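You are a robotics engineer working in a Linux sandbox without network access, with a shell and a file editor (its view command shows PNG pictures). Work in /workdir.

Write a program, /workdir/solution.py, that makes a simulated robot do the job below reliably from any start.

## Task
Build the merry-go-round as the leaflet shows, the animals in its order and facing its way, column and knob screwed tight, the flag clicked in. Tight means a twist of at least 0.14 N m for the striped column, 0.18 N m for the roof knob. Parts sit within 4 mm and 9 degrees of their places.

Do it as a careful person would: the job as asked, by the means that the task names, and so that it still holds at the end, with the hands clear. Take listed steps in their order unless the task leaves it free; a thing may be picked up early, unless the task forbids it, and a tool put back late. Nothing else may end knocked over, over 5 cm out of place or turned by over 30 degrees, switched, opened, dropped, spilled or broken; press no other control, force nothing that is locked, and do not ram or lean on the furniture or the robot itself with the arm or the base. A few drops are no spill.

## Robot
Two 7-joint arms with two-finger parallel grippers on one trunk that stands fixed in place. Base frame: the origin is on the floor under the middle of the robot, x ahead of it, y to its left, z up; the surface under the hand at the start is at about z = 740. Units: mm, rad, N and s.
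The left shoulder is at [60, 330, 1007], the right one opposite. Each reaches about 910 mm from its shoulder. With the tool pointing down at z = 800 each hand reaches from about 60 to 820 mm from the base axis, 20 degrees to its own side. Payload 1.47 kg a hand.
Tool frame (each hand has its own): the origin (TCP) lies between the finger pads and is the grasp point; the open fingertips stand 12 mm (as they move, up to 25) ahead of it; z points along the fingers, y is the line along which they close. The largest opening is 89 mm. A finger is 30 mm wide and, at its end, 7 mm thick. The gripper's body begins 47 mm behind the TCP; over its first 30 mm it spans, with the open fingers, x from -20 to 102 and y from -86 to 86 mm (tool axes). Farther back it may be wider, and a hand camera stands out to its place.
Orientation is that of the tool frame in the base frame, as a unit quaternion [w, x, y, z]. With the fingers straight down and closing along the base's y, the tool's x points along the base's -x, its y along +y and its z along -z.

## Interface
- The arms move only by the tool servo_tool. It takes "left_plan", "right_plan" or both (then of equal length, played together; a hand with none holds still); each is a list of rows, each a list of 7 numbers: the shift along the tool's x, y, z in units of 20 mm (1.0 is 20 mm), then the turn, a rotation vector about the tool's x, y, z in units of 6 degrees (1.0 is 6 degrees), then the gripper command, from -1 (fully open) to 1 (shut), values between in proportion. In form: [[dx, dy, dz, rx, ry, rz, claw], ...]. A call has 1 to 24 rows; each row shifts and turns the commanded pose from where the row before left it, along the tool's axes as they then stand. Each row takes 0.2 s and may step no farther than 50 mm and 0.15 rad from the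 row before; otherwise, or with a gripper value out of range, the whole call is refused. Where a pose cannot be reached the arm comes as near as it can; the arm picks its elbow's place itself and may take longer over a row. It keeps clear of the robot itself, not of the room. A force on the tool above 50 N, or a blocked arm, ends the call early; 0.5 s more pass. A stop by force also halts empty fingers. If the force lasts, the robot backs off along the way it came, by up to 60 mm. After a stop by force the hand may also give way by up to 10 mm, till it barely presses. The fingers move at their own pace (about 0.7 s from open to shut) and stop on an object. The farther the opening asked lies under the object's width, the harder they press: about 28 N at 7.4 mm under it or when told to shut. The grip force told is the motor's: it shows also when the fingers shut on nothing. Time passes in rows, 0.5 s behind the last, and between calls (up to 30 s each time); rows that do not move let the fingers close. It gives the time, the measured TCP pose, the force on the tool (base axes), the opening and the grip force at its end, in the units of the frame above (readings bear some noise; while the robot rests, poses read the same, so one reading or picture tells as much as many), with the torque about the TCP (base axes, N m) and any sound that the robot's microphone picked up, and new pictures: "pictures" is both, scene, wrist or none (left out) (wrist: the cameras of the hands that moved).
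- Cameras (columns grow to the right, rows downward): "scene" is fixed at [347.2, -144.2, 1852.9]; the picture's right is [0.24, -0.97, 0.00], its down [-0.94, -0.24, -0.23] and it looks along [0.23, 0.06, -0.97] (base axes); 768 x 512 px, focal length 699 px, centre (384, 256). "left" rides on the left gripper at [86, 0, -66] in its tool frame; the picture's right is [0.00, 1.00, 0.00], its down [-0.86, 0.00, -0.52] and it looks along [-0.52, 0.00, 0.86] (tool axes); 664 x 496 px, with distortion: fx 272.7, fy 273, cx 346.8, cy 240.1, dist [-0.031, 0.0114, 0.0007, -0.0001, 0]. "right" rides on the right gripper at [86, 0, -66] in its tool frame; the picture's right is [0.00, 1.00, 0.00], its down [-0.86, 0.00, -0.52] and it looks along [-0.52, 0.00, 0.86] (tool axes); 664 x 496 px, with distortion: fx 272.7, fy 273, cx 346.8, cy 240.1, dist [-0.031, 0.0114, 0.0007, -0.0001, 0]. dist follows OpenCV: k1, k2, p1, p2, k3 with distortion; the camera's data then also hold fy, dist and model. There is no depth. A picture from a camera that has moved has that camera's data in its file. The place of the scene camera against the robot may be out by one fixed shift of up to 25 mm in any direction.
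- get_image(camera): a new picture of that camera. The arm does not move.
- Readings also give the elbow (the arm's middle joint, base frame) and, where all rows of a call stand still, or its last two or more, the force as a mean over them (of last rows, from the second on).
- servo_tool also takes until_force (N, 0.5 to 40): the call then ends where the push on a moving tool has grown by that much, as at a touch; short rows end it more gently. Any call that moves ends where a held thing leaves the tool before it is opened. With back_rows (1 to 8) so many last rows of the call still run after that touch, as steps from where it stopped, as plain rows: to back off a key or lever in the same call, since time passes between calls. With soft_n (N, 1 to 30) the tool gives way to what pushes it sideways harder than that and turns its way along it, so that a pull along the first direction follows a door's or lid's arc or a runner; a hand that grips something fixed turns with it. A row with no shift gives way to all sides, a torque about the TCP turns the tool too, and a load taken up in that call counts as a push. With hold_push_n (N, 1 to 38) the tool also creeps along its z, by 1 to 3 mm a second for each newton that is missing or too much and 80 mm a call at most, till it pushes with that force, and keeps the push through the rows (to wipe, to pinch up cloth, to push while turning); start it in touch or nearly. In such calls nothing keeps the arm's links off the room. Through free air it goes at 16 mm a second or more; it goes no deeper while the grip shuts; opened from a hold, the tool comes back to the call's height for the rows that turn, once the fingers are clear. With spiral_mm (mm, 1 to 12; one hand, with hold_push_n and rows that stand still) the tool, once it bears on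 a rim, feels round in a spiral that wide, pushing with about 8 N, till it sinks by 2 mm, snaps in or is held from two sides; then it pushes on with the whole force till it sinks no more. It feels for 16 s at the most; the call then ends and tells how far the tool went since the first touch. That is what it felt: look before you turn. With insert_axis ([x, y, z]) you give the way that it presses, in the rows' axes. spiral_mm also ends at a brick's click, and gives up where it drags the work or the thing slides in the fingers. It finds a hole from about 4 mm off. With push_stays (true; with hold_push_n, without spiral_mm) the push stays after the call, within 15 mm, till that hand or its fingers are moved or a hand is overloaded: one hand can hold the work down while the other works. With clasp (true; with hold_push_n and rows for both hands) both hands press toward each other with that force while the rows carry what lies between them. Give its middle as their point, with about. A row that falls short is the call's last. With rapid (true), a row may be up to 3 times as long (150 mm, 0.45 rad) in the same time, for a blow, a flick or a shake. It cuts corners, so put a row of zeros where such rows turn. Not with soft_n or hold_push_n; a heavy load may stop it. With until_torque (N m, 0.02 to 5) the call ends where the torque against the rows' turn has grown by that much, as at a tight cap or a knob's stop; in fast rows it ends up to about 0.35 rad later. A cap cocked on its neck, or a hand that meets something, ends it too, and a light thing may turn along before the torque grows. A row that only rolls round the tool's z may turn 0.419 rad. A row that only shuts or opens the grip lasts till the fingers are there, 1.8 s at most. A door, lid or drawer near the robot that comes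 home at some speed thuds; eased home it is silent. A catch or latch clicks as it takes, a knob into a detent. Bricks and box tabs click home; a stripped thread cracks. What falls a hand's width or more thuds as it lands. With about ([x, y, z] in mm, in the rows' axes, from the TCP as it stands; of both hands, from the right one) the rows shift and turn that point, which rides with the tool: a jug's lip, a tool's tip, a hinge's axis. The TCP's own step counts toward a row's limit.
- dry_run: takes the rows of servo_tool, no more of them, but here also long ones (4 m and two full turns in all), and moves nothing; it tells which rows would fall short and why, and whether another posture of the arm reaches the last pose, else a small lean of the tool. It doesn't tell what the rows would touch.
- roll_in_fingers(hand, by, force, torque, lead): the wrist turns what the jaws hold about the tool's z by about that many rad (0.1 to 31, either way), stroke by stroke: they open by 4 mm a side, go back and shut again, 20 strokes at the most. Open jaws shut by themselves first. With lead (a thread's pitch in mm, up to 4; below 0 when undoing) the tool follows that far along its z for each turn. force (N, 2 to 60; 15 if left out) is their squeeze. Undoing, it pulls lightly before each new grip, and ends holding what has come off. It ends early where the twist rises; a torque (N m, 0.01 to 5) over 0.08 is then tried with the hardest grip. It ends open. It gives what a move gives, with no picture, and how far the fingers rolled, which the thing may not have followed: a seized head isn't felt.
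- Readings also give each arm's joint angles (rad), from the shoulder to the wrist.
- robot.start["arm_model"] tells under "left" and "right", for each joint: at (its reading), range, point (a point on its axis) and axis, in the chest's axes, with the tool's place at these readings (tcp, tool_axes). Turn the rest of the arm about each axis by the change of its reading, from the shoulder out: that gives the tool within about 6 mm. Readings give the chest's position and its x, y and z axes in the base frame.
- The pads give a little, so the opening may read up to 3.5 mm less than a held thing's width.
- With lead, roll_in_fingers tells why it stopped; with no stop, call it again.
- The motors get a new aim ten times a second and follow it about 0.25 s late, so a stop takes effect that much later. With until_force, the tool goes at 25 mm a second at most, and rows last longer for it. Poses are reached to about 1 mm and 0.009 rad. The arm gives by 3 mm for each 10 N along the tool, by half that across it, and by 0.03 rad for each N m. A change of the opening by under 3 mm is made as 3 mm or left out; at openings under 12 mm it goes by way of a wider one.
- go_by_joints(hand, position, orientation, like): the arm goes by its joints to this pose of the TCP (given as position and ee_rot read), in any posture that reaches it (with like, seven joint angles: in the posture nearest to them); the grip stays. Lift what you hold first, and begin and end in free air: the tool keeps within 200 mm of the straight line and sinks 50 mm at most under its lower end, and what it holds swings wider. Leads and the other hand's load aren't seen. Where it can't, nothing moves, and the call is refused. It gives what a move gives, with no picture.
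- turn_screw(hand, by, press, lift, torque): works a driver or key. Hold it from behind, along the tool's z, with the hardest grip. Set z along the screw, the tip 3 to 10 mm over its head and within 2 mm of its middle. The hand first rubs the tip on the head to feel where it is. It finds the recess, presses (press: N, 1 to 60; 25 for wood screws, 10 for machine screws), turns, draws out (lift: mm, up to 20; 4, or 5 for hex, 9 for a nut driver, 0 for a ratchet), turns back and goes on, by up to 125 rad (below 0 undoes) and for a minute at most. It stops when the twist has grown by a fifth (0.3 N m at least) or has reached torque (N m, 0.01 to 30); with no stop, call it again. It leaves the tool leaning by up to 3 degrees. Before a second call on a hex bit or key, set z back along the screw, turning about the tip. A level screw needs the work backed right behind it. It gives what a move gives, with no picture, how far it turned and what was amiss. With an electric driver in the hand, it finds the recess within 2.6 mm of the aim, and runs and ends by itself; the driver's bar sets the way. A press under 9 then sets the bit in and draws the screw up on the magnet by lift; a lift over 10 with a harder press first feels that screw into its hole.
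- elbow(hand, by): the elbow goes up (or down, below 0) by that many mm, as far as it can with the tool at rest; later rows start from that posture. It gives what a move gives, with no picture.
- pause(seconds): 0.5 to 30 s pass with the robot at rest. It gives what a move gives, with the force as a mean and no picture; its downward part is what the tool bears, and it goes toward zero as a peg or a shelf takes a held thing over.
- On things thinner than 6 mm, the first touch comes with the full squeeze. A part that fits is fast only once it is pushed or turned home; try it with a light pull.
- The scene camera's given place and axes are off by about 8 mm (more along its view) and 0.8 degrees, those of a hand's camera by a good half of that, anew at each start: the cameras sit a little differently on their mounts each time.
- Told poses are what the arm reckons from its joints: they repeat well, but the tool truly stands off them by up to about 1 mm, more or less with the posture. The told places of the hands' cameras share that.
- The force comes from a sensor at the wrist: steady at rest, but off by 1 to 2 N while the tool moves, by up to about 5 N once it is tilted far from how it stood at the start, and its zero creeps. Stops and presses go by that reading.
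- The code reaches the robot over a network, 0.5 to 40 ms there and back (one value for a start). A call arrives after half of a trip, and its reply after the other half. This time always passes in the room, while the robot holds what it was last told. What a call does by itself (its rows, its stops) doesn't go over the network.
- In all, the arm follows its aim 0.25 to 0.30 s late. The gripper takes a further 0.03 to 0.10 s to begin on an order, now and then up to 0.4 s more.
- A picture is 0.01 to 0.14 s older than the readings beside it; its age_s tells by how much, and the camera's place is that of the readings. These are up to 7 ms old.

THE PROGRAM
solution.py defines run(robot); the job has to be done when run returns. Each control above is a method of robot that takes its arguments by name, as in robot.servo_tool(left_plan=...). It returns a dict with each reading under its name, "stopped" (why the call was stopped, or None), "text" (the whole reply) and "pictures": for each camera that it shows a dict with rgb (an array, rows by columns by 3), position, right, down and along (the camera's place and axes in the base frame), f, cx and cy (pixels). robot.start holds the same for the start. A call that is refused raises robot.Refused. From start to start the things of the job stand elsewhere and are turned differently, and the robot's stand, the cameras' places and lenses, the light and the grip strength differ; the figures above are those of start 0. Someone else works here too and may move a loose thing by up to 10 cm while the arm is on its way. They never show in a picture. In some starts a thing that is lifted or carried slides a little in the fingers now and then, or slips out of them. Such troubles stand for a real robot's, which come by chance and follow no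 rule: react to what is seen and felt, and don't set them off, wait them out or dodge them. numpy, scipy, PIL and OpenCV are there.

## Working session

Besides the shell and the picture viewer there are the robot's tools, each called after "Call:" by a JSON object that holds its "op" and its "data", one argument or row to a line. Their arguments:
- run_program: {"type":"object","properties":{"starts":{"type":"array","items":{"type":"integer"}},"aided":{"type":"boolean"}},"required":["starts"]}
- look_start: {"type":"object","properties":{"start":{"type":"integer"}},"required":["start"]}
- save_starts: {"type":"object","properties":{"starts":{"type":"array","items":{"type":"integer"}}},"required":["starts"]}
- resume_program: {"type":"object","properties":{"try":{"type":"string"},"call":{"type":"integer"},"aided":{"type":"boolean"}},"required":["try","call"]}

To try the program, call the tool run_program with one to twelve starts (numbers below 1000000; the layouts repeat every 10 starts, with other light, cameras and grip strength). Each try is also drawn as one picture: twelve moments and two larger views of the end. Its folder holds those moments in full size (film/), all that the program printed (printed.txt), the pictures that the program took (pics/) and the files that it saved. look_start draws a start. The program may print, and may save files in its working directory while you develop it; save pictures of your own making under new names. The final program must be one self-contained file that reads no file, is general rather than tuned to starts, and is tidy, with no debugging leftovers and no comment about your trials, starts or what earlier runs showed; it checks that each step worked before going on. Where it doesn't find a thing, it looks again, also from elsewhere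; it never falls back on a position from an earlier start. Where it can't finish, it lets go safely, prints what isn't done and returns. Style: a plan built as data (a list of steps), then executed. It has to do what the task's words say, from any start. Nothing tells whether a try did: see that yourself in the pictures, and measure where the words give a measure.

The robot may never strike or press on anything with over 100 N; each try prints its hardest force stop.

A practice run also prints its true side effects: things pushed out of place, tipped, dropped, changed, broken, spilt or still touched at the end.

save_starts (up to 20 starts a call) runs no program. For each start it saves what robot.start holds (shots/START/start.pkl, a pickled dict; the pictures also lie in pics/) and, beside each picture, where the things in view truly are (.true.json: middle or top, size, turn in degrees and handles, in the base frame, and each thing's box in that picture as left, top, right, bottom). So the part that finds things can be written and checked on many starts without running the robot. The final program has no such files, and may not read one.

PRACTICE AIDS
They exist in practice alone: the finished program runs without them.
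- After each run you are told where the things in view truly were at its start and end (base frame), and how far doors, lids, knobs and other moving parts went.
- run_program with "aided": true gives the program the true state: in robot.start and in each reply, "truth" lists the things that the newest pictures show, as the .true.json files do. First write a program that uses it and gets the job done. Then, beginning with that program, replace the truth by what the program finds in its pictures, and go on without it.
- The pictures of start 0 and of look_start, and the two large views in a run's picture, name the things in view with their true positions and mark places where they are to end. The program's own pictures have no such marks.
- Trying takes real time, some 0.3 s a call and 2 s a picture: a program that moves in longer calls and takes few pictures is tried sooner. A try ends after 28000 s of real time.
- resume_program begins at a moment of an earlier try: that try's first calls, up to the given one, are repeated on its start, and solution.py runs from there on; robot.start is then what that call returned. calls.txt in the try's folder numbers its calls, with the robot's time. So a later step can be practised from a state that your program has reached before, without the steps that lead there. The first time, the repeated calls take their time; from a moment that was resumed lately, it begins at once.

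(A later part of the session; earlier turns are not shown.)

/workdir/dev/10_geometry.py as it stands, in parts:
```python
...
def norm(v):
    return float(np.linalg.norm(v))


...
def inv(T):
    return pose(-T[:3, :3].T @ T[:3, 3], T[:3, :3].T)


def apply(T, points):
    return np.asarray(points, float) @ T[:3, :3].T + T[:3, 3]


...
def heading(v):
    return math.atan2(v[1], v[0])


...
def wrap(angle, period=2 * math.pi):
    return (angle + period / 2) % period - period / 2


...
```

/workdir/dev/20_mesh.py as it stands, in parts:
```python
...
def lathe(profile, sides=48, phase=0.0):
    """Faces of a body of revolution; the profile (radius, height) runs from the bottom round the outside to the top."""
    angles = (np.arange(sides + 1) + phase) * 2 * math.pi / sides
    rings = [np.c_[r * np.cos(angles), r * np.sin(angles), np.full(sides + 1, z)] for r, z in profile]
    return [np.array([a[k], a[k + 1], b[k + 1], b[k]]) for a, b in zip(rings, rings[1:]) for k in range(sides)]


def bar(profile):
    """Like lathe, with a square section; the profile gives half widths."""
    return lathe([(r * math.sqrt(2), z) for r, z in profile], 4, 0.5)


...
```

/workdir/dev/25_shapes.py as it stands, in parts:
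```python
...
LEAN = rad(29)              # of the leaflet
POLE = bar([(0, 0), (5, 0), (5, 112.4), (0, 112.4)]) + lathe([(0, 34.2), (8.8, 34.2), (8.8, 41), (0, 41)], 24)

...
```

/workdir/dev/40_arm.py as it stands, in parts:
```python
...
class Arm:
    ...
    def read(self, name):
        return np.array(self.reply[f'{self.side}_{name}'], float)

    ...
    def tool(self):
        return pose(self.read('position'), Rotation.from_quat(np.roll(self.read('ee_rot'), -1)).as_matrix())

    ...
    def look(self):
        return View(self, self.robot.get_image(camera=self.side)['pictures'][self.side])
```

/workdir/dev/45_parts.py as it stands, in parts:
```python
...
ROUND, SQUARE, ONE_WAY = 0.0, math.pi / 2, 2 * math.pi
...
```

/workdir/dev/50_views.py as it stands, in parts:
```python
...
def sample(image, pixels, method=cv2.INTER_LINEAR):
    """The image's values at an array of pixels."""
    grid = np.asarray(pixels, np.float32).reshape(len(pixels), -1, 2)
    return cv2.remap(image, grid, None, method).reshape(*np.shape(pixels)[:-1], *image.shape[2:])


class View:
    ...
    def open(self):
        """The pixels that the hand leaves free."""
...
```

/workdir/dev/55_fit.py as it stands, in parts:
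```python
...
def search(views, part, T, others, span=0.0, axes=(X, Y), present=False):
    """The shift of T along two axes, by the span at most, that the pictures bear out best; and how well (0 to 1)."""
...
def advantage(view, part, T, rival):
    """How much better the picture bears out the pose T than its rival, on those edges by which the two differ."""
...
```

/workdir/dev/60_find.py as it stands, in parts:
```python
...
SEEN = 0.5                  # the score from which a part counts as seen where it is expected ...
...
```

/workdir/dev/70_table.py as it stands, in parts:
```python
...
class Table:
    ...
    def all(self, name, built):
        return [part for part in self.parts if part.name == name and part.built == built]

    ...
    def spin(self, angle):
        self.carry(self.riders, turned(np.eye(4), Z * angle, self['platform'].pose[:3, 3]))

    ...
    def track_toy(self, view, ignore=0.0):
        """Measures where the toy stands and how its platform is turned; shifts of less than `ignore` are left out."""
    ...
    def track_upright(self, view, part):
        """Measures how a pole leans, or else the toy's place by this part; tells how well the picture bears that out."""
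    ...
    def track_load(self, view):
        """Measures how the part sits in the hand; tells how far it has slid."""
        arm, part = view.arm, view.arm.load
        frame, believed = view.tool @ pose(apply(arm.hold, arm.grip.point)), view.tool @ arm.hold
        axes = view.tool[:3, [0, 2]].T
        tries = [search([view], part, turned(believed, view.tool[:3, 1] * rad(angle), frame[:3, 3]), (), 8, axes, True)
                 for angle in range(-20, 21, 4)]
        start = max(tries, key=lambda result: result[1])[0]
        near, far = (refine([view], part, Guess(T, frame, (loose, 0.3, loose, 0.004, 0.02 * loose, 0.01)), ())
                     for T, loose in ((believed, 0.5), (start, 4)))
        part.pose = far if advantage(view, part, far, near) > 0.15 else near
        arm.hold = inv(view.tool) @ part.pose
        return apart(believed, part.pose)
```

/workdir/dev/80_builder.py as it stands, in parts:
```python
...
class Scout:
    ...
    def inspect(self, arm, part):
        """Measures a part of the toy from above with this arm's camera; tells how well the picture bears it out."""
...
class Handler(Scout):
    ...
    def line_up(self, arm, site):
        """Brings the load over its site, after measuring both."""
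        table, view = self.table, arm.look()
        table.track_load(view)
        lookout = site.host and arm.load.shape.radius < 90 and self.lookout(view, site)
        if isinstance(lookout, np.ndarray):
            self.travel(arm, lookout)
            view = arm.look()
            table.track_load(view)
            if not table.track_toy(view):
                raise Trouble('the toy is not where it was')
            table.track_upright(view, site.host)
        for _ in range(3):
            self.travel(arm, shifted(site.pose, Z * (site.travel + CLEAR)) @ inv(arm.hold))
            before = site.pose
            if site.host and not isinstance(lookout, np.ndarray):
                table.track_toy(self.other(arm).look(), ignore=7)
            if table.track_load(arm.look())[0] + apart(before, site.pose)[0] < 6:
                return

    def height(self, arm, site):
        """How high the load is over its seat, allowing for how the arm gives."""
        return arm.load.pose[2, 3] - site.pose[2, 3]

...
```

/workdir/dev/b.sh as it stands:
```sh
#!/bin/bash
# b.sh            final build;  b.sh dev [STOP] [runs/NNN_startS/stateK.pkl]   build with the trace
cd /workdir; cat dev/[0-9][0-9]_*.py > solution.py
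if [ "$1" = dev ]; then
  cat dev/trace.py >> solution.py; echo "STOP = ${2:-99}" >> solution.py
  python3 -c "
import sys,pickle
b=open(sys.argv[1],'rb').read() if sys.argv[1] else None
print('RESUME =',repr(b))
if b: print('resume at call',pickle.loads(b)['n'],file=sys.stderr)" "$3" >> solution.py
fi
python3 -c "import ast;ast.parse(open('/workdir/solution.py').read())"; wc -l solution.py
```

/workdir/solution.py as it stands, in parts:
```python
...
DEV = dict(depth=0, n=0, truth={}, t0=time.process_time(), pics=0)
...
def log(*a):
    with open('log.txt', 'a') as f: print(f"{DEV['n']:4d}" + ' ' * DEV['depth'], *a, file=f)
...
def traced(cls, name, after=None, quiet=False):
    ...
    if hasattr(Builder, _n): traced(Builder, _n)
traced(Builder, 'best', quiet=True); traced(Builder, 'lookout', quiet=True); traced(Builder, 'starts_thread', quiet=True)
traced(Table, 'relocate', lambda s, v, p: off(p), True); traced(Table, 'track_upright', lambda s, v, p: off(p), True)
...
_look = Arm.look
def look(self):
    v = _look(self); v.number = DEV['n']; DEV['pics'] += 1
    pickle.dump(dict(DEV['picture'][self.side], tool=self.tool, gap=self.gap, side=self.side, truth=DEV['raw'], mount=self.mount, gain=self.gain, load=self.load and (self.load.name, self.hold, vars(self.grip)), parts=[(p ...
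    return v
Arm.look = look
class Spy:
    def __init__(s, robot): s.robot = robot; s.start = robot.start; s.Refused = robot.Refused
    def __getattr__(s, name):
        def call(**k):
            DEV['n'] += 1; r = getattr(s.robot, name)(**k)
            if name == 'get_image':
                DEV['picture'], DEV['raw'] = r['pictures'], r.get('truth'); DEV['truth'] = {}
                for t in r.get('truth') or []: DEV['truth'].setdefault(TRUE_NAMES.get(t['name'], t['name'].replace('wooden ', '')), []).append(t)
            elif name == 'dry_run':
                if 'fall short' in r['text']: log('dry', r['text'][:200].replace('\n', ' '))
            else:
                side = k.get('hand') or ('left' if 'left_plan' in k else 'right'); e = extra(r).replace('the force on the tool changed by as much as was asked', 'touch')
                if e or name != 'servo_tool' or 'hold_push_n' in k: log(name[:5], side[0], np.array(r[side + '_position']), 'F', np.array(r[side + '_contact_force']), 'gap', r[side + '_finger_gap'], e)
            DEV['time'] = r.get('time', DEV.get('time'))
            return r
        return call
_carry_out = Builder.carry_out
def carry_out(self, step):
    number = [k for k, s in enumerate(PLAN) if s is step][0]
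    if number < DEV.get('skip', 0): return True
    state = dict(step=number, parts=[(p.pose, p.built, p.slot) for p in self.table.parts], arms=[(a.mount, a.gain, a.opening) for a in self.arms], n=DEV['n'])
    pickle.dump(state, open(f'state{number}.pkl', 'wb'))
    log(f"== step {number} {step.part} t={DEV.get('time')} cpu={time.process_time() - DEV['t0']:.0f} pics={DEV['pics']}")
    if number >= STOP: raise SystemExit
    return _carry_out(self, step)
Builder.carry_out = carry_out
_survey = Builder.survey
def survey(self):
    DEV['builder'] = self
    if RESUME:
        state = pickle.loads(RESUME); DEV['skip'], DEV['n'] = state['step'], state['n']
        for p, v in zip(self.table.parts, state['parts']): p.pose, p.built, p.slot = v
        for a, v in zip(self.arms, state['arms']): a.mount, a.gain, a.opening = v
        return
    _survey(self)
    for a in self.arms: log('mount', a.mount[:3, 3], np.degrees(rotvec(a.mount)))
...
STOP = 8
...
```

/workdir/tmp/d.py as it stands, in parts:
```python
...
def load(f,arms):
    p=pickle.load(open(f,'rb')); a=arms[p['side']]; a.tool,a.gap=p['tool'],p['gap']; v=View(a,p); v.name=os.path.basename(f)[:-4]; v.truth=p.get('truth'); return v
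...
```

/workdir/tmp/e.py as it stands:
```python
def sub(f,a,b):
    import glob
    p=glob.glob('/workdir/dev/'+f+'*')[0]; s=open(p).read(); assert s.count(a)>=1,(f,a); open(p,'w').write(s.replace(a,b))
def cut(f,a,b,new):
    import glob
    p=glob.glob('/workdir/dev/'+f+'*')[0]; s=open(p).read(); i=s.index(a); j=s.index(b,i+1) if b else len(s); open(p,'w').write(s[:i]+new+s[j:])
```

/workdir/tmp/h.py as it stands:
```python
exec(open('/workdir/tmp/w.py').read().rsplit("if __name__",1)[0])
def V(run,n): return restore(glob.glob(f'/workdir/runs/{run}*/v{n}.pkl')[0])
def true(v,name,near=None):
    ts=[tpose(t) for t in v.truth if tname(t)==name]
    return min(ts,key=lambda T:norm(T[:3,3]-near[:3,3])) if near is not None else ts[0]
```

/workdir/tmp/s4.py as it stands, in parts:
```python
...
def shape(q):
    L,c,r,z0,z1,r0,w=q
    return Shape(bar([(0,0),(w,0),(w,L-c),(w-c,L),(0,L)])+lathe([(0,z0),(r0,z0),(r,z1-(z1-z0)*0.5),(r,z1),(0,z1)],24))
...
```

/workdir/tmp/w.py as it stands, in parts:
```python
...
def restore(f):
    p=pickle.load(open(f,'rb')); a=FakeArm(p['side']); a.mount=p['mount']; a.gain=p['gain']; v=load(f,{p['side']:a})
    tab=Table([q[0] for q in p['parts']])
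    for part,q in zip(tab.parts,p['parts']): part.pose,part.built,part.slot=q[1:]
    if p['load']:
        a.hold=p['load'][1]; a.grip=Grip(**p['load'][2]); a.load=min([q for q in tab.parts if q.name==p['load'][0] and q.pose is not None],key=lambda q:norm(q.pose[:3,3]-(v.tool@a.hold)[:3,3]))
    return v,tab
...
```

```bash
cd /workdir && cat > tmp/e1.py <<'E'
exec(open('/workdir/tmp/e.py').read())
sub('25',"bar([(0, 0), (5, 0), (5, 112.4), (0, 112.4)]) + lathe([(0, 34.2), (8.8, 34.2), (8.8, 41), (0, 41)], 24)","(bar([(0, 0), (5, 0), (5, 112.1), (3.5, 113.6), (0, 113.6)])\n        + lathe([(0, 34.2), (7.5, 34.2), (8.8, 37), (8.8, 41), (0, 41)], 24))")
sub('50','''    grid = np.asarray(pixels, np.float32).reshape(len(pixels), -1, 2)
    return cv2.remap(image, grid, None, method).reshape(*np.shape(pixels)[:-1], *image.shape[2:])''','''    shape = (*pixels.shape[:-1], *image.shape[2:])
    if not pixels.size:
        return np.zeros(shape)
    return cv2.remap(image, pixels.astype(np.float32).reshape(len(pixels), -1, 2), None, method).reshape(shape)''')
sub('70',"advantage(view, part, far, near) > 0.15","advantage(view, part, far, near) > (0.45 if part.name == 'pole' else 0.15)")
sub('80','''        view = arm.look()
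        if self.table.track_upright(view, part) < SEEN - 0.1 and self.inspect(arm, part) < SEEN - 0.1:''','''        view = arm.look()
        self.table.track_toy(view)
        if self.table.track_upright(view, part) < SEEN + 0.08 and self.inspect(arm, part) < SEEN + 0.05:''')
s=open('/workdir/dev/trace.py').read()
s=s.replace("            DEV['time'] = r.get('time', DEV.get('time'))\n","            DEV['time'] = r.get('time', DEV.get('time'))\n            if (DEV['time'] or 0) > DEV.get('until', 600): log('!! time cap'); print('time cap'); raise SystemExit\n")
s=s.replace("    if number >= STOP: raise SystemExit\n","    if number >= STOP: raise SystemExit\n    DEV['until'] = (DEV.get('time') or 1e5) + 520\n")
s=s.replace("DEV['skip'], DEV['n'] = state['step'], state['n']","DEV['skip'], DEV['n'] = state['step'], state['n']; DEV['time'] = state.get('time')").replace("n=DEV['n'])","n=DEV['n'], time=DEV.get('time'))")
s=s.replace("    v = _look(self); v.number = DEV['n']; DEV['pics'] += 1\n","""    v = _look(self); v.number = DEV['n']; DEV['pics'] += 1
    if self.load and DEV['truth'].get(self.load.name):
        t = min(DEV['truth'][self.load.name], key=lambda t: norm(np.array(t['centre']) - self.load.middle)); c = apply(inv(self.tool), t['centre'])
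        if DEV.get('held') is not self.taken_from: DEV['held'], DEV['c'] = self.taken_from, apply(self.hold, self.load.shape.middle)
        if norm(c - DEV['c']) > 2.2: log('?? SLID', self.load.name, c - DEV['c'], 'down is', -self.tool[2, :3], 'tilt', t['tilt'])
        DEV['c'] = c
""")
s=s.replace("traced(Builder, 'best', quiet=True);","traced(Builder, 'sink', lambda s, a, site, b: f'h {s.height(a, site):.1f} F {a.read(\"contact_force\")}', True); traced(Builder, 'best', quiet=True);")
s=s.replace("if e or name != 'servo_tool' or 'hold_push_n' in k: log(name[:5], side[0], np.array(r[side + '_position']), 'F', np.array(r[side + '_contact_force']), 'gap', r[side + '_finger_gap'], e)","if e or name != 'servo_tool' or 'hold_push_n' in k or DEV.get('e'): log(name[:5], side[0], np.array(r[side + '_position']), 'F', np.array(r[side + '_contact_force']), 'gap', r[side + '_finger_gap'], e)\n                DEV['e'] = 'touch' in e")
open('/workdir/dev/trace.py','w').write(s)
E
python3 tmp/e1.py; export OMP_NUM_THREADS=1; cat > tmp/s5.py <<'E'
exec(open('/workdir/tmp/h.py').read())
import re
np.set_printoptions(precision=1)
for d in sorted(glob.glob('/workdir/runs/030_*')):
    out=[]
    for l in open(d+'/log.txt'):
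        m=re.search(r'(track_toy|track_upright) v(\d+) (-> |pole|pony)',l)
        if not m or 'start7' in d and int(m[2])>230: continue
        v,tab=restore(f'{d}/v{m[2]}.pkl')
        if not tab.all('pole',True) or int(m[2]) in [o[0] for o in out]: continue
        t0=time.time(); tab.spin(0.2*(int(m[2])%2)); ok=tab.track_toy(v); T=true(v,'platform'); p=tab['platform'].pose
        out.append((int(m[2]),f"{len(tab.all('pole',True))}p {'ok' if ok else 'NO'} {norm((p-T)[:2,3]):.1f} {np.degrees(wrap(heading(p[:,0])-heading(T[:,0]),SQUARE)):.1f} {time.time()-t0:.1f}s"))
    print(d[-6:],'; '.join(f'{a} {b}' for a,b in out))
E
python3 tmp/s5.py
```

```text
start3 220 1p ok 0.3 0.6 0.5s; 223 1p ok 0.3 0.4 1.6s; 311 1p ok 0.5 0.1 1.6s; 325 1p ok 0.3 0.4 1.7s; 338 2p ok 0.4 -0.1 0.5s; 353 2p ok 0.3 -0.4 1.6s; 384 3p ok 0.4 -0.5 0.6s
start4 626 1p ok 0.3 -0.4 0.2s; 640 1p ok 0.1 -0.4 0.2s; 658 2p ok 1.2 0.0 0.5s; 672 2p ok 0.9 -0.4 0.2s; 682 3p ok 0.7 -0.8 0.5s; 695 3p ok 0.3 -0.4 1.3s; 705 4p ok 0.7 -0.3 1.6s
start7 200 1p ok 0.6 0.3 0.2s; 219 1p ok 0.5 0.1 1.1s
start9 293 1p ok 1.3 -0.1 1.4s; 307 1p ok 1.1 1.0 1.4s; 322 2p ok 0.7 -0.1 0.1s; 336 2p ok 1.0 -0.5 0.1s; 358 2p ok 1.3 -0.2 0.1s; 374 3p ok 2.0 -0.5 0.1s; 426 3p ok 2.2 -0.6 0.1s; 437 4p ok 2.2 0.3 1.0s; 452 4p ok 1.9 0.4 0.1s; 463 4p ok 0.6 0.3 0.9s; 476 4p ok 1.3 -0.3 1.0s
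```

```bash
cd /workdir; dev/b.sh dev
```

```text
1916 solution.py
```

Call:
{"op": "run_program", "data": {
  "starts": [0,1,2,5,6,8],
  "aided": true
}}

```text
start 0: the program ran to its end; ended at 334 s after 183 calls; force stops 0; side effects: none; picture: runs/031_start0/film.png
truly, at the start (base frame, mm): merry-go-round base middle [553.0, -40.0, 783.0], turned -96.0 degrees; bearing ring middle [435.0, -475.0, 744.0], turned 82.0 degrees; round platform middle [399.0, 209.0, 756.0], turned -96.0 degrees; square pole middle [723.0, 213.0, 805.0], turned -89.0 degrees; wooden pony middle [611.0, 254.0, 773.0], turned -140.0 degrees; square pole middle [723.0, 158.0, 805.0], turned -89.0 degrees; wooden elephant middle [816.0, 430.0, 770.0], turned -61.0 degrees; square pole middle [724.0, 103.0, 805.0], turned -89.0 degrees; wooden rabbit middle [768.0, 279.0, 774.0], turned 164.0 degrees; square pole middle [724.0, 48.0, 805.0], turned -89.0 degrees; wooden lion middle [438.0, 352.0, 768.0], turned -11.0 degrees; striped roof middle [441.0, -286.0, 763.0], turned 84.0 degrees; crown ring middle [626.0, -467.0, 744.0], turned 79.0 degrees; striped column middle [681.0, -269.0, 756.0], turned 53.0 degrees; roof knob middle [753.0, -132.0, 753.0], turned -80.0 degrees; peg flag middle [625.0, 109.0, 745.0], turned -18.0 degrees
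truly, at the end (base frame, mm): merry-go-round base middle [553.0, -40.0, 783.0], turned -96.0 degrees; round platform middle [553.0, -40.0, 796.0], turned -110.0 degrees; square pole middle [723.0, 213.0, 805.0], turned -89.0 degrees; wooden pony middle [611.0, 254.0, 773.0], turned -140.0 degrees; square pole middle [723.0, 158.0, 805.0], turned -89.0 degrees; wooden elephant middle [816.0, 430.0, 770.0], turned -61.0 degrees; square pole middle [724.0, 103.0, 805.0], turned -89.0 degrees; wooden rabbit middle [768.0, 279.0, 774.0], turned 164.0 degrees; square pole middle [724.0, 48.0, 805.0], turned -89.0 degrees; wooden lion middle [438.0, 352.0, 768.0], turned -11.0 degrees; striped roof middle [441.0, -286.0, 763.0], turned 84.0 degrees; crown ring middle [626.0, -467.0, 744.0], turned 79.0 degrees; striped column middle [553.0, -40.0, 896.0], turned -160.0 degrees; roof knob middle [753.0, -132.0, 753.0], turned -80.0 degrees; peg flag middle [625.0, 109.0, 745.0], turned -18.0 degrees
column: the right hand cannot get clear
column: the right hand cannot get clear
column: the right hand cannot get clear
column: the right hand cannot get clear

start 1: the program ran to its end; ended at 1432 s after 840 calls; force stops 0; side effects: merry knob is still touched; picture: runs/031_start1/film.png
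truly, at the start (base frame, mm): merry-go-round base middle [612.0, -51.0, 783.0], turned -90.0 degrees; bearing ring middle [731.0, -269.0, 744.0], turned -15.0 degrees; round platform middle [522.0, 197.0, 756.0], turned -34.0 degrees; square pole middle [762.0, 308.0, 805.0], turned -92.0 degrees; wooden pony middle [584.0, 383.0, 773.0], turned -177.0 degrees; square pole middle [760.0, 253.0, 805.0], turned -92.0 degrees; wooden elephant middle [461.0, 434.0, 770.0], turned -97.0 degrees; square pole middle [758.0, 198.0, 805.0], turned -92.0 degrees; wooden rabbit middle [689.0, 448.0, 774.0], turned 65.0 degrees; square pole middle [756.0, 143.0, 805.0], turned -92.0 degrees; wooden lion middle [471.0, 517.0, 768.0], turned 12.0 degrees; striped roof middle [575.0, -270.0, 763.0], turned -90.0 degrees; crown ring middle [493.0, -465.0, 744.0], turned -113.0 degrees; striped column middle [829.0, -334.0, 756.0], turned -112.0 degrees; roof knob middle [345.0, -158.0, 753.0], turned -177.0 degrees; peg flag middle [446.0, -97.0, 745.0], turned -78.0 degrees
truly, at the end (base frame, mm): merry-go-round base middle [613.0, -53.0, 783.0], turned -93.0 degrees; round platform middle [614.0, -52.0, 796.0], turned -59.0 degrees; square pole middle [580.0, 4.0, 840.0], turned -150.0 degrees; wooden pony middle [670.0, -19.0, 842.0], turned 121.0 degrees; square pole middle [557.0, -86.0, 840.0], turned -59.0 degrees; wooden elephant middle [577.0, 2.0, 839.0], turned -150.0 degrees; square pole middle [670.0, -19.0, 840.0], turned -149.0 degrees; wooden rabbit middle [557.0, -85.0, 843.0], turned -59.0 degrees; square pole middle [647.0, -109.0, 840.0], turned -59.0 degrees; wooden lion middle [648.0, -108.0, 837.0], turned 31.0 degrees; striped roof middle [614.0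, -52.0, 928.0], turned -89.0 degrees; crown ring middle [614.0, -52.0, 955.0], turned -66.0 degrees; striped column middle [613.0, -53.0, 891.0], turned 178.0 degrees; roof knob middle [613.0, -53.0, 979.0], turned 112.0 degrees; peg flag middle [446.0, -97.0, 745.0], turned -78.0 degrees; merry-go-round leaflet middle [924.0, -3.0, 873.0], turned -96.0 degrees
time cap

start 2: the program ran to its end; ended at 1052 s after 541 calls; force stops 0; side effects: merry lion is still touched; picture: runs/031_start2/film.png
truly, at the start (base frame, mm): merry-go-round base middle [590.0, -30.0, 783.0], turned -90.0 degrees; bearing ring middle [397.0, -479.0, 744.0], turned -77.0 degrees; round platform middle [441.0, 199.0, 756.0], turned 76.0 degrees; square pole middle [737.0, 344.0, 805.0], turned -86.0 degrees; wooden pony middle [339.0, 419.0, 773.0], turned 170.0 degrees; square pole middle [741.0, 290.0, 805.0], turned -86.0 degrees; wooden elephant middle [455.0, 372.0, 770.0], turned -151.0 degrees; square pole middle [745.0, 235.0, 805.0], turned -86.0 degrees; wooden rabbit middle [624.0, 416.0, 774.0], turned -179.0 degrees; square pole middle [748.0, 180.0, 805.0], turned -86.0 degrees; wooden lion middle [642.0, 118.0, 768.0], turned -161.0 degrees; striped roof middle [455.0, -274.0, 763.0], turned -113.0 degrees; crown ring middle [496.0, -504.0, 744.0], turned -100.0 degrees; striped column middle [720.0, -510.0, 756.0], turned 16.0 degrees; roof knob middle [758.0, -280.0, 753.0], turned 30.0 degrees; peg flag middle [610.0, -253.0, 745.0], turned -82.0 degrees
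truly, at the end (base frame, mm): merry-go-round base middle [577.0, -40.0, 783.0], turned -86.0 degrees; round platform middle [577.0, -40.0, 796.0], turned 64.0 degrees; square pole middle [604.0, 20.0, 840.0], turned -116.0 degrees; wooden pony middle [636.0, -69.0, 842.0], turned 65.0 degrees; square pole middle [548.0, -100.0, 840.0], turned 64.0 degrees; wooden elephant middle [601.0, 22.0, 839.0], turned 155.0 degrees; square pole middle [517.0, -11.0, 840.0], turned -116.0 degrees; wooden rabbit middle [518.0, -11.0, 843.0], turned -116.0 degrees; square pole middle [636.0, -69.0, 840.0], turned 154.0 degrees; wooden lion middle [499.0, -83.0, 1062.0], turned -36.0 degrees; striped roof middle [455.0, -274.0, 763.0], turned -113.0 degrees; crown ring middle [496.0, -504.0, 744.0], turned -100.0 degrees; striped column middle [577.0, -40.0, 891.0], turned 124.0 degrees; roof knob middle [758.0, -280.0, 753.0], turned 30.0 degrees; peg flag middle [610.0, -253.0, 745.0], turned -82.0 degrees
lion: the lion jams on its way down
lion: the toy is not where it was
ist())
            ^^^^^^^^^^^^^^^^^^^^^^^^^^^^^^^^^^^^^^^^^^^^^^^^^^^^^^^^^^^^^^^^^^^^^^^^^^^^^^
  File "solution.py", line 427, in do
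    raise Trouble(f'the {self.side} arm cannot do that: {refusal}') from None
<run_path>.Trouble: the left arm cannot do that: it found no way there; nothing moved

start 5: the program ran to its end; ended at 1131 s after 604 calls; force stops 0; side effects: none; picture: runs/031_start5/film.png
truly, at the start (base frame, mm): merry-go-round base middle [590.0, -30.0, 783.0], turned -90.0 degrees; bearing ring middle [354.0, -335.0, 744.0], turned -97.0 degrees; round platform middle [570.0, 187.0, 756.0], turned -3.0 degrees; square pole middle [752.0, 300.0, 805.0], turned -92.0 degrees; wooden pony middle [378.0, 306.0, 773.0], turned -96.0 degrees; square pole middle [750.0, 245.0, 805.0], turned -92.0 degrees; wooden elephant middle [572.0, 476.0, 770.0], turned 58.0 degrees; square pole middle [749.0, 190.0, 805.0], turned -92.0 degrees; wooden rabbit middle [580.0, 374.0, 774.0], turned 179.0 degrees; square pole middle [747.0, 135.0, 805.0], turned -92.0 degrees; wooden lion middle [717.0, 413.0, 768.0], turned 101.0 degrees; striped roof middle [599.0, -286.0, 763.0], turned -100.0 degrees; crown ring middle [429.0, -85.0, 744.0], turned 70.0 degrees; striped column middle [411.0, -396.0, 756.0], turned 120.0 degrees; roof knob middle [728.0, -430.0, 753.0], turned 78.0 degrees; peg flag middle [771.0, -238.0, 745.0], turned 157.0 degrees
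truly, at the end (base frame, mm): merry-go-round base middle [672.0, -171.0, 838.0], turned -162.0 degrees; round platform middle [676.0, -185.0, 837.0], turned -160.0 degrees; square pole middle [706.0, -221.0, 770.0], turned 15.0 degrees; wooden pony middle [750.0, -213.0, 851.0], turned -150.0 degrees; square pole middle [627.0, -244.0, 815.0], turned 15.0 degrees; wooden elephant middle [667.0, -235.0, 895.0], turned -166.0 degrees; square pole middle [671.0, -234.0, 897.0], turned 14.0 degrees; wooden rabbit middle [627.0, -247.0, 815.0], turned 30.0 degrees; square pole middle [750.0, -210.0, 852.0], turned -150.0 degrees; wooden lion middle [706.0, -219.0, 770.0], turned 15.0 degrees; striped roof middle [713.0, -314.0, 835.0], turned -164.0 degrees; crown ring middle [720.0, -340.0, 833.0], turned 16.0 degrees; striped column middle [702.0, -275.0, 836.0], turned 14.0 degrees; roof knob middle [725.0, -356.0, 834.0], turned 12.0 degrees; peg flag middle [771.0, -238.0, 745.0], turned 157.0 degrees; canvas middle [920.0, -660.0, 748.0], turned -81.0 degrees
elephant: the left hand has no free way
knob: the toy is not where it was
olution.py", line 404, in <genexpr>
    return all(self.servo(poses[k:k + 24], **options) for k in range(0, len(poses), 24))
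               ~~~~~~~~~~^^^^^^^^^^^^^^^^^^^^^^^^^^^^
  File "solution.py", line 398, in servo
    raise Dropped(part)
<run_path>.Dropped: the knob slipped out of the fingers

start 6: the program ran to its end; ended at 1462 s after 906 calls; force stops 0; side effects: merry knob is still touched; picture: runs/031_start6/film.png
truly, at the start (base frame, mm): merry-go-round base middle [517.0, -13.0, 783.0], turned 0.0 degrees; bearing ring middle [800.0, -312.0, 744.0], turned -166.0 degrees; round platform middle [419.0, 234.0, 756.0], turned 68.0 degrees; square pole middle [736.0, 231.0, 805.0], turned -87.0 degrees; wooden pony middle [480.0, 455.0, 773.0], turned 100.0 degrees; square pole middle [740.0, 176.0, 805.0], turned -87.0 degrees; wooden elephant middle [560.0, 418.0, 770.0], turned -122.0 degrees; square pole middle [743.0, 121.0, 805.0], turned -87.0 degrees; wooden rabbit middle [665.0, 144.0, 774.0], turned 108.0 degrees; square pole middle [746.0, 66.0, 805.0], turned -87.0 degrees; wooden lion middle [716.0, 326.0, 768.0], turned -29.0 degrees; striped roof middle [550.0, -263.0, 763.0], turned -110.0 degrees; crown ring middle [380.0, -336.0, 744.0], turned 64.0 degrees; striped column middle [827.0, -462.0, 756.0], turned 10.0 degrees; roof knob middle [713.0, -238.0, 753.0], turned 169.0 degrees; peg flag middle [744.0, -133.0, 745.0], turned -40.0 degrees
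truly, at the end (base frame, mm): merry-go-round base middle [515.0, -14.0, 783.0], turned -3.0 degrees; round platform middle [515.0, -13.0, 797.0], turned 48.0 degrees; square pole middle [559.0, 36.0, 840.0], turned -131.0 degrees; wooden pony middle [471.0, -62.0, 842.0], turned -42.0 degrees; square pole middle [471.0, -62.0, 840.0], turned 48.0 degrees; wooden elephant middle [567.0, -54.0, 839.0], turned 48.0 degrees; square pole middle [466.0, 31.0, 840.0], turned -132.0 degrees; wooden rabbit middle [559.0, 36.0, 843.0], turned 139.0 degrees; square pole middle [564.0, -57.0, 840.0], turned 48.0 degrees; wooden lion middle [465.0, 30.0, 838.0], turned -132.0 degrees; striped roof middle [515.0, -13.0, 928.0], turned -91.0 degrees; crown ring middle [516.0, -13.0, 955.0], turned 149.0 degrees; striped column middle [516.0, -14.0, 891.0], turned -114.0 degrees; roof knob middle [516.0, -13.0, 979.0], turned -149.0 degrees; peg flag middle [744.0, -133.0, 745.0], turned -40.0 degrees; pole holder middle [743.0, 121.0, 751.0], turned -87.0 degrees
time cap

start 8: the program ran to its end; ended at 1402 s after 821 calls; force stops 0; side effects: merry knob is still touched; picture: runs/031_start8/film.png
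truly, at the start (base frame, mm): merry-go-round base middle [580.0, -52.0, 783.0], turned 93.0 degrees; bearing ring middle [755.0, -482.0, 744.0], turned 51.0 degrees; round platform middle [599.0, 216.0, 756.0], turned -83.0 degrees; square pole middle [753.0, 359.0, 805.0], turned -92.0 degrees; wooden pony middle [517.0, 407.0, 773.0], turned 148.0 degrees; square pole middle [751.0, 304.0, 805.0], turned -92.0 degrees; wooden elephant middle [359.0, 178.0, 770.0], turned 129.0 degrees; square pole middle [749.0, 249.0, 805.0], turned -92.0 degrees; wooden rabbit middle [603.0, 418.0, 774.0], turned -123.0 degrees; square pole middle [747.0, 194.0, 805.0], turned -92.0 degrees; wooden lion middle [774.0, 472.0, 768.0], turned 111.0 degrees; striped roof middle [555.0, -289.0, 763.0], turned -91.0 degrees; crown ring middle [573.0, -452.0, 744.0], turned 40.0 degrees; striped column middle [394.0, -428.0, 756.0], turned 4.0 degrees; roof knob middle [747.0, -205.0, 753.0], turned -67.0 degrees; peg flag middle [728.0, -66.0, 745.0], turned 162.0 degrees
truly, at the end (base frame, mm): merry-go-round base middle [580.0, -50.0, 783.0], turned 90.0 degrees; round platform middle [580.0, -50.0, 797.0], turned -107.0 degrees; square pole middle [600.0, 13.0, 840.0], turned 72.0 degrees; wooden pony middle [560.0, -113.0, 843.0], turned -17.0 degrees; square pole middle [517.0, -31.0, 840.0], turned -108.0 degrees; wooden elephant middle [644.0, -66.0, 839.0], turned 72.0 degrees; square pole middle [560.0, -113.0, 840.0], turned -107.0 degrees; wooden rabbit middle [601.0, 12.0, 843.0], turned 162.0 degrees; square pole middle [643.0, -70.0, 840.0], turned -108.0 degrees; wooden lion middle [517.0, -32.0, 838.0], turned -107.0 degrees; striped roof middle [580.0,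 -50.0, 928.0], turned -94.0 degrees; crown ring middle [580.0, -50.0, 955.0], turned 80.0 degrees; striped column middle [580.0, -50.0, 891.0], turned 178.0 degrees; roof knob middle [581.0, -50.0, 980.0], turned -80.0 degrees; peg flag middle [728.0, -66.0, 745.0], turned 162.0 degrees; merry-go-round leaflet middle [901.0, -104.0, 873.0], turned -92.0 degrees
time cap
```

```bash
cd /workdir; for s in 0 1 2 5 6 8; do echo "--- $s"; grep -E '!!|Error|failed|SLID|spin|move_nearer|heard' runs/031_start$s/log.txt | cut -c1-190 | head -14; done; sed -n '/== step 13/,$p' runs/031_start1/log.txt | cut -c1-150 | head -32
```

```text
--- 0
 161  travel failed R [ 560   47 1009]z[ 3  3 -9]x[7 6 4] [ 554  -40 1020]z[  0   0 -10]x[8 6 0] [-2.4 -1.1  2.   0.4 -1.9 -1.5  2.8] the right hand cannot get clear
 161  !! Trouble the right hand cannot get clear
 167  travel failed R [ 560   47 1012]z[ 3  3 -9]x[7 6 4] [ 554  -40 1020]z[  0   0 -10]x[8 6 0] [-2.4 -1.1  2.   0.4 -1.9 -1.5  2.8] the right hand cannot get clear
 167  !! Trouble the right hand cannot get clear
 173  travel failed R [ 559   46 1013]z[ 3  3 -9]x[7 6 4] [ 554  -40 1020]z[  0   0 -10]x[8 6 0] [-2.4 -1.1  2.   0.4 -1.9 -1.5  2.8] the right hand cannot get clear
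 173  !! Trouble the right hand cannot get clear
 179  travel failed R [ 559   46 1016]z[ 3  3 -9]x[7 6 4] [ 554  -40 1020]z[  0   0 -10]x[8 6 0] [-2.4 -1.1  2.   0.5 -1.9 -1.5  2.8] the right hand cannot get clear
 179  !! Trouble the right hand cannot get clear
--- 1
 344  ?? SLID elephant [-2.2  0.1  2.2] down is [-0.6 -0.   0.8] tilt 0
 395  ?? SLID lion [ 1.2 -0.3 -2. ] down is [-0.6 -0.2  0.8] tilt 14
 631  !! Trouble the knob does not go in
 632  ?? SLID knob [-1.6 -0.6  2. ] down is [-0.  0.  1.] tilt 0
 829  !! Trouble the knob does not go in
 840   !! time cap
--- 2
 244 spin -1
 291  ?? SLID pony [ 2.8 -0.4 -1.8] down is [-0.6  0.2  0.8] tilt 15
 307 spin -1
 318 spin -1
 341  ?? SLID elephant [ 1.5  0.2 -1.6] down is [-0.6 -0.2  0.8] tilt 14
 355 move_nearer rabbit rabbit inf
 401 spin -1
 427  ?? SLID lion [-0.4  0.2 -2.6] down is [-0.6 -0.2  0.8] tilt 14
 455  !! Trouble the lion jams on its way down
 487  !! Trouble the lion jams on its way down
 503  !! Trouble the lion jams on its way down
 526  ?? SLID lion [ 2.5 -0.5  0.5] down is [-0.6  0.2  0.8] tilt 14
 530  !! Trouble the toy is not where it was
 534  !! Trouble the toy is not where it was
--- 5
 134  !! Moved the column has been moved
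 301  travel failed L [530 -78 885]z[ 6 -2 -8]x[ 8 -3  6] [601 523 853]z[-3 -5 -8]x[-4 -7  6] [-1.1 -1.5  1.5  2.   1.7  1.  -0.4] the left hand has no free way
 301  !! Trouble the left hand has no free way
 303 spin -1
 593  !! Trouble the knob does not go in
 594  ?? SLID knob [0.  0.6 4.4] down is [-0.  0.  1.] tilt 0
 597  !! Trouble the toy is not where it was
 601  !! Trouble the toy is not where it was
 604   servo r [ 727.1 -420.8  920.1] F [-0.2 -0.4 -1. ] gap 0.0 heard: thud | stopped in row 16 (right hand): the held thing left the tool
 604   travel failed R [ 727 -421  920]z[  0   0 -10]x[10  0  0] [ 727 -429  797]z[  0   0 -10]x[10  0  0] [-0.1  0.8 -0.   1.   0.   1.3 -0.1] the knob slipped out of the fingers
 604   !! Dropped the knob slipped out of the fingers
--- 6
  77  !! Moved the bearing ring has been moved
 130 move_nearer column column inf
 144   ?? SLID column [ 1.4 -0.3 -2. ] down is [-0.3  0.   1. ] tilt 90
 691  !! Trouble the knob does not go in
 692  ?? SLID knob [-2.2  0.6  2. ] down is [-0. -0.  1.] tilt 0
 906   !! time cap
--- 8
 120  ?? SLID platform [-0.2 -0.6  3.1] down is [-0.  0.  1.] tilt 0
 144  ?? SLID column [ 2.7 -0.1 -1.4] down is [ 0.3 -0.   1. ] tilt 90
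 641  !! Trouble the knob does not go in
 642  ?? SLID knob [0.7 0.2 2.3] down is [-0. -0.  1.] tilt 0
 821  !! time cap
 463 == step 13 knob t=910.8 cpu=98 pics=112
 463 best [18] [18] -> 1.1 R (29, 40, 0, 0, 0) site(column,None,0) 
 463 pick R knob (29, 40, 0, 0, 0)
 466  relocate v466 knob -> True knob off [-0.6 -0.4 -0.5] yaw -0 tilt 0/0.0
 468  relocate v468 knob -> True knob off [-0.7 -0.9 -0.2] yaw -0 tilt 0/0.0
 472 line_up R site(column,None,0)
 473  track_load v473 -> (0.07,0.00) knob off [-0.4 -0.5  0.1] yaw -0 tilt 0/0.2
 473  lookout v473 site(column,None,0) -> [ 590  -60 1027]z[  0   0 -10]x[9 3 0] 
 476  track_load v476 -> (0.43,0.01) knob off [-0.5  0.2 -0.9] yaw 0 tilt 0/0.5
 476  track_toy v476 -> True platform off [0.  0.5 0.1] yaw -0 tilt 0/0.0
 476  track_upright v476 column -> 0.78 column off [0.1 0.5 0.4] yaw -0 tilt 0/0.0
 479  track_load v479 -> (0.34,0.01) knob off [-1.  -0.1 -0. ] yaw -0 tilt 1/0.4
 479 enter R site(column,None,0) knob
 482   servo r [611.9 -51.8 995.4] F [-1.5 -1.5  0.4] gap 29.6 stopped in row 7 (right hand): touch
 482  sink R site(column,None,0) 0 -> True h 0.3 F [-1.5 -1.5  0.4]
 483   servo r [612.  -51.6 995.1] F [-0.9 -1.2  3.1] gap 29.6 
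 485  starts_thread R -> False 
 489   servo r [611.5 -52.  995.5] F [0.1 0.9 0.1] gap 29.6 stopped in row 8 (right hand): touch
 489  sink R site(column,None,0) 0 -> True h 0.4 F [0.1 0.9 0.1]
 490   servo r [611.6 -51.7 995.1] F [0.8 1.4 5. ] gap 29.6 
 492  starts_thread R -> False 
 496   servo r [613.6 -52.8 995.6] F [-0.9  0.9  0.1] gap 29.6 stopped in row 7 (right hand): touch
 496  sink R site(column,None,0) 0 -> True h 0.5 F [-0.9  0.9  0.1]
 497   servo r [613.1 -52.9 995.4] F [-1.3 -0.1  2.7] gap 29.6 
 499  starts_thread R -> False 
 503  sink R site(column,None,0) 0 -> True h 0.6 F [-0.4 -1.5  3.2]
 504   servo r [613.4 -52.6 995.2] F [-3.6 -2.7  3.7] gap 29.6 
 506  starts_thread R -> False 
 510   servo r [613.  -51.5 995.9] F [-0.8 -0.4  0.1] gap 29.6 stopped in row 7 (right hand): touch
 510  sink R site(column,None,0) 0 -> True h 0.8 F [-0.8 -0.4  0.1]
 511   servo r [613.  -51.8 995.5] F [-3.7 -3.6  3.8] gap 29.6 
 513  starts_thread R -> False 
```

```bash
cd /workdir && sed -n '/== step 13/,$p' runs/031_start5/log.txt | cut -c1-110 | grep -v 'starts_thread R -> False\|sink' | sed -n '12,50p'; sed -n '/== step 13/,$p' runs/031_start5/log.txt | cut -c1-150 | tail -22 | head -8; grep -n 'roll' runs/018_start2/calls.txt | cut -c1-200; cat runs/018_start2/printed.txt | cut -c1-200 | tail -14
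```

```text
 458  track_load v458 -> (0.26,0.00) knob off [-0.1 -0.3 -0.7] yaw -0 tilt 0/0.0
 458 enter R site(column,None,0) knob
 461   servo r [589.6 -29.9 994.7] F [-0.4 -0.2 -0.6] gap 29.5 stopped in row 7 (right hand): touch
 462   servo r [589.7 -29.3 994.4] F [-2.7 -0.5  3.8] gap 29.5 
 469   servo r [590.  -29.6 994.5] F [-2.9 -0.7  3.8] gap 29.5 
 475   servo r [590.5 -31.3 994.4] F [-0.3 -0.7 -0.6] gap 29.5 stopped in row 6 (right hand): touch
 476   servo r [590.5 -30.9 994.1] F [-0.6 -1.1  3.2] gap 29.5 
 483   servo r [591.5 -27.4 994.1] F [-4.6 -2.2  2.8] gap 29.5 
 490   servo r [591.4 -25.8 994.3] F [-3.9  0.1  3.6] gap 29.5 
 497   servo r [590.1 -27.2 995.4] F [  0.6   0.2 -11.7] gap 29.5 stopped in row 8 (right hand): touch
 498   servo r [589.6 -27.  995.2] F [ 1.1 -1.4 -8.1] gap 29.5 
 504   servo r [588.5 -30.2 995.2] F [ -0.2  -0.6 -13. ] gap 29.5 stopped in row 7 (right hand): touch
 505   servo r [588.7 -29.7 994.8] F [-0.8  1.  -9.6] gap 29.5 
 512   servo r [588.3 -29.5 995.2] F [-1.1  1.2 -9.3] gap 29.5 
 518   servo r [589.7 -32.9 995.1] F [ -0.8  -0.7 -11.8] gap 29.5 stopped in row 8 (right hand): touch
 519   servo r [590.8 -33.  994.8] F [ 1.5 -0.9 -9.6] gap 29.5 
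 525   servo r [590.3 -31.8 995. ] F [  0.7  -0.2 -12. ] gap 29.5 stopped in row 7 (right hand): touch
 526   servo r [590.7 -31.4 994.5] F [ 0.7 -1.4 -9.6] gap 29.5 
 533   servo r [592.6 -32.1 994.4] F [-1.1  0.2 -9.5] gap 29.5 
 540   servo r [594.1 -30.4 994.6] F [ 0.9  0.5 -9.8] gap 29.5 
 547   servo r [593.4 -30.8 994.5] F [-1.1  1.  -9.9] gap 29.5 
 553   servo r [591.8 -27.5 994.6] F [ -0.4  -0.8 -12.5] gap 29.5 stopped in row 8 (right hand): touch
 554   servo r [592.3 -27.3 994.5] F [ 1.2  1.3 -8.7] gap 29.5 
 561   servo r [591.5 -27.4 995.2] F [ 0.7  1.2 -9.7] gap 29.5 
 568   servo r [590.1 -28.1 995. ] F [-1.2  1.4 -8.3] gap 29.5 
 574   servo r [590.1 -27.8 995.2] F [  0.6  -0.2 -11.9] gap 29.5 stopped in row 7 (right hand): touch
 575   servo r [589.6 -28.2 995. ] F [ 0.3 -2.3 -9.3] gap 29.5 
 582   servo r [587.7 -28.3 995.3] F [ 0.3  1.1 -9.6] gap 29.5 
 589   servo r [588.  -31.1 995.8] F [ 0.9 -1.3 -9.8] gap 29.5 
 593  !! Trouble the knob does not go in
 593 line_up R site(column,None,0)
 594  ?? SLID knob [0.  0.6 4.4] down is [-0.  0.  1.] tilt 0
 594  track_load v594 -> (4.85,0.01) knob off [-0.3 -0.  -1.1] yaw 0 tilt 0/0.5
 594  lookout v594 site(column,None,0) -> [ 571  -46 1027]z[  0   0 -10]x[8 6 0] 
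 597  track_load v597 -> (0.51,0.00) knob off [-0.2  0.2 -0.3] yaw -0 tilt 0/0.2
 597  track_toy v597 -> False platform off [ 17.3  15.  -28.7] yaw 27 tilt 0/0.1
 597  !! Trouble the toy is not where it was
 597 line_up R site(column,None,0)
 598  track_load v598 -> (0.27,0.00) knob off [ 0.8  0.4 -0.1] yaw -0 tilt 0/0.2
    ~~~~~~~~~~~~^^^^^^^^^^^
  File "solution.py", line 1838, in g
    r = f(self, *a, **k)
  File "solution.py", line 1491, in line_up
    self.travel(arm, shifted(site.pose, Z * (site.travel + CLEAR)) @ inv(arm.hold))
    ~~~~~~~~~~~^^^^^^^^^^^^^^^^^^^^^^^^^^^^^^^^^^^^^^^^^^^^^^^^^^^^^^^^^^^^^^^^^^^^
  File "solution.py", line 1855, in travel
    try: _travel(self, arm, goal)
82:82 146.6 s roll_in_fingers
84:84 183.0 s roll_in_fingers
86:86 211.2 s roll_in_fingers
88:88 245.6 s roll_in_fingers
90:90 271.9 s roll_in_fingers
92:92 295.2 s roll_in_fingers
110:110 322.9 s roll_in_fingers
112:112 334.9 s roll_in_fingers
216:216 529.3 s roll_in_fingers
```

```bash
cd /workdir && grep -h 'roll_' runs/03[01]_*/log.txt | cut -c1-150; sed -n '/== step 13/,$p' runs/031_start5/log.txt | cut -c1-110 | sed -n '26,38p'; ls runs/018_start2; tail -5 runs/018_start2/calls.txt; ls runs/019_start2; cat runs/019_start2/printed.txt | cut -c1-220 | head -20
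```

```text
 166   roll_ r [587.4 -66.1 925.6] F [ 0.5 -0.1  0. ] gap 47.5 fingers rolled: 18.85 | strokes: 7
 167   roll_ r [587.9 -66.2 925.3] F [ 0.1 -0.1  0.3] gap 47.5 fingers rolled: 6.318 | strokes: 5 | stopped: the twist at the wrist rose to the torque
 534   roll_ r [552.  -29.4 922.8] F [-0.1 -0.8  0. ] gap 47.6 fingers rolled: 18.5 | strokes: 7
 535   roll_ r [550.5 -29.5 921.5] F [-0.4 -0.7 -0.1] gap 47.6 fingers rolled: 6.667 | strokes: 5 | stopped: the twist at the wrist rose to the torque
 163   roll_ r [ 623.5 -166.4  924.9] F [0.  0.2 0.2] gap 47.6 fingers rolled: 18.675 | strokes: 7
 164   roll_ r [ 623.  -166.3  924. ] F [0.  0.2 0.3] gap 47.6 fingers rolled: 6.318 | strokes: 6 | stopped: the twist at the wrist rose to the torque
 167   roll_ l [531.1  76.6 925.1] F [ 0.3  0.3 -0.4] gap 47.5 fingers rolled: 18.151 | strokes: 7
 168   roll_ l [530.   76.5 923.8] F [ 0.   0.3 -0.7] gap 47.5 fingers rolled: 7.016 | strokes: 5 | stopped: the twist at the wrist rose to the torque
 204   roll_ r [611.3 -51.6 923.5] F [-0.5  0.   0.3] gap 47.6 fingers rolled: 18.151 | strokes: 7
 205   roll_ r [611.4 -52.1 923.1] F [-0.3  0.   0.3] gap 47.6 fingers rolled: 6.912 | strokes: 6 | stopped: the twist at the wrist rose to the torque
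 165   roll_ r [589.8 -30.2 926.1] F [-0.3 -0.2  0.2] gap 47.5 fingers rolled: 18.5 | strokes: 7
 166   roll_ r [589.9 -29.7 925.6] F [0.  0.2 0.4] gap 47.5 fingers rolled: 6.667 | strokes: 5 | stopped: the twist at the wrist rose to the torque as
 168   roll_ r [590.7 -29.5 924.2] F [ 0.4 -0.2 -0.3] gap 47.5 fingers rolled: 19.024 | strokes: 7
 169   roll_ r [589.9 -29.8 922.6] F [ 0.2 -0.1 -0.4] gap 47.5 fingers rolled: 6.109 | strokes: 5 | stopped: the twist at the wrist rose to the torque
 189   roll_ r [517.4 -13.3 923.7] F [-0.5  0.1 -0.1] gap 47.7 fingers rolled: 18.5 | strokes: 7
 190   roll_ r [517.2 -13.3 922.5] F [-0.3  0.  -0.1] gap 47.7 fingers rolled: 6.353 | strokes: 5 | stopped: the twist at the wrist rose to the torque
 168   roll_ r [579.9 -53.  923.9] F [ 0.2 -0.3 -0.4] gap 47.6 fingers rolled: 18.85 | strokes: 7
 169   roll_ r [579.3 -52.8 922.2] F [ 0.2 -0.2  0.3] gap 47.6 fingers rolled: 6.283 | strokes: 5 | stopped: the twist at the wrist rose to the torque
 483   servo r [591.5 -27.4 994.1] F [-4.6 -2.2  2.8] gap 29.5 
 485  starts_thread R -> False 
 489  sink R site(column,None,0) 0 -> True h -0.1 F [ 0.2  1.  -9. ]
 490   servo r [591.4 -25.8 994.3] F [-3.9  0.1  3.6] gap 29.5 
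 492  starts_thread R -> False 
 497   servo r [590.1 -27.2 995.4] F [  0.6   0.2 -11.7] gap 29.5 stopped in row 8 (right hand): touch
 497  sink R site(column,None,0) 0 -> True h 0.5 F [  0.6   0.2 -11.7]
 498   servo r [589.6 -27.  995.2] F [ 1.1 -1.4 -8.1] gap 29.5 
 500  starts_thread R -> False 
 504   servo r [588.5 -30.2 995.2] F [ -0.2  -0.6 -13. ] gap 29.5 stopped in row 7 (right hand): touch
 504  sink R site(column,None,0) 0 -> True h 0.3 F [ -0.2  -0.6 -13. ]
 505   servo r [588.7 -29.7 994.8] F [-0.8  1.  -9.6] gap 29.5 
 507  starts_thread R -> False 
calls.txt
crown.pkl
crown.png
film
film.png
k0.pkl
k0.png
k1.pkl
k1.png
log.txt
pics
printed.txt
q0.pkl
q0.png
q1.pkl
q1.png
roof.pkl
roof.png
solution.py
213 463.9 s servo_tool
214 465.1 s servo_tool
215 465.1 s get_image
216 529.3 s roll_in_fingers
217 529.3 s get_image
calls.txt
f0.pkl
f0.png
f1.pkl
f1.png
film
film.png
k1.pkl
k1.png
k2.pkl
k2.png
k3.pkl
k3.png
log.txt
pics
printed.txt
solution.py
```

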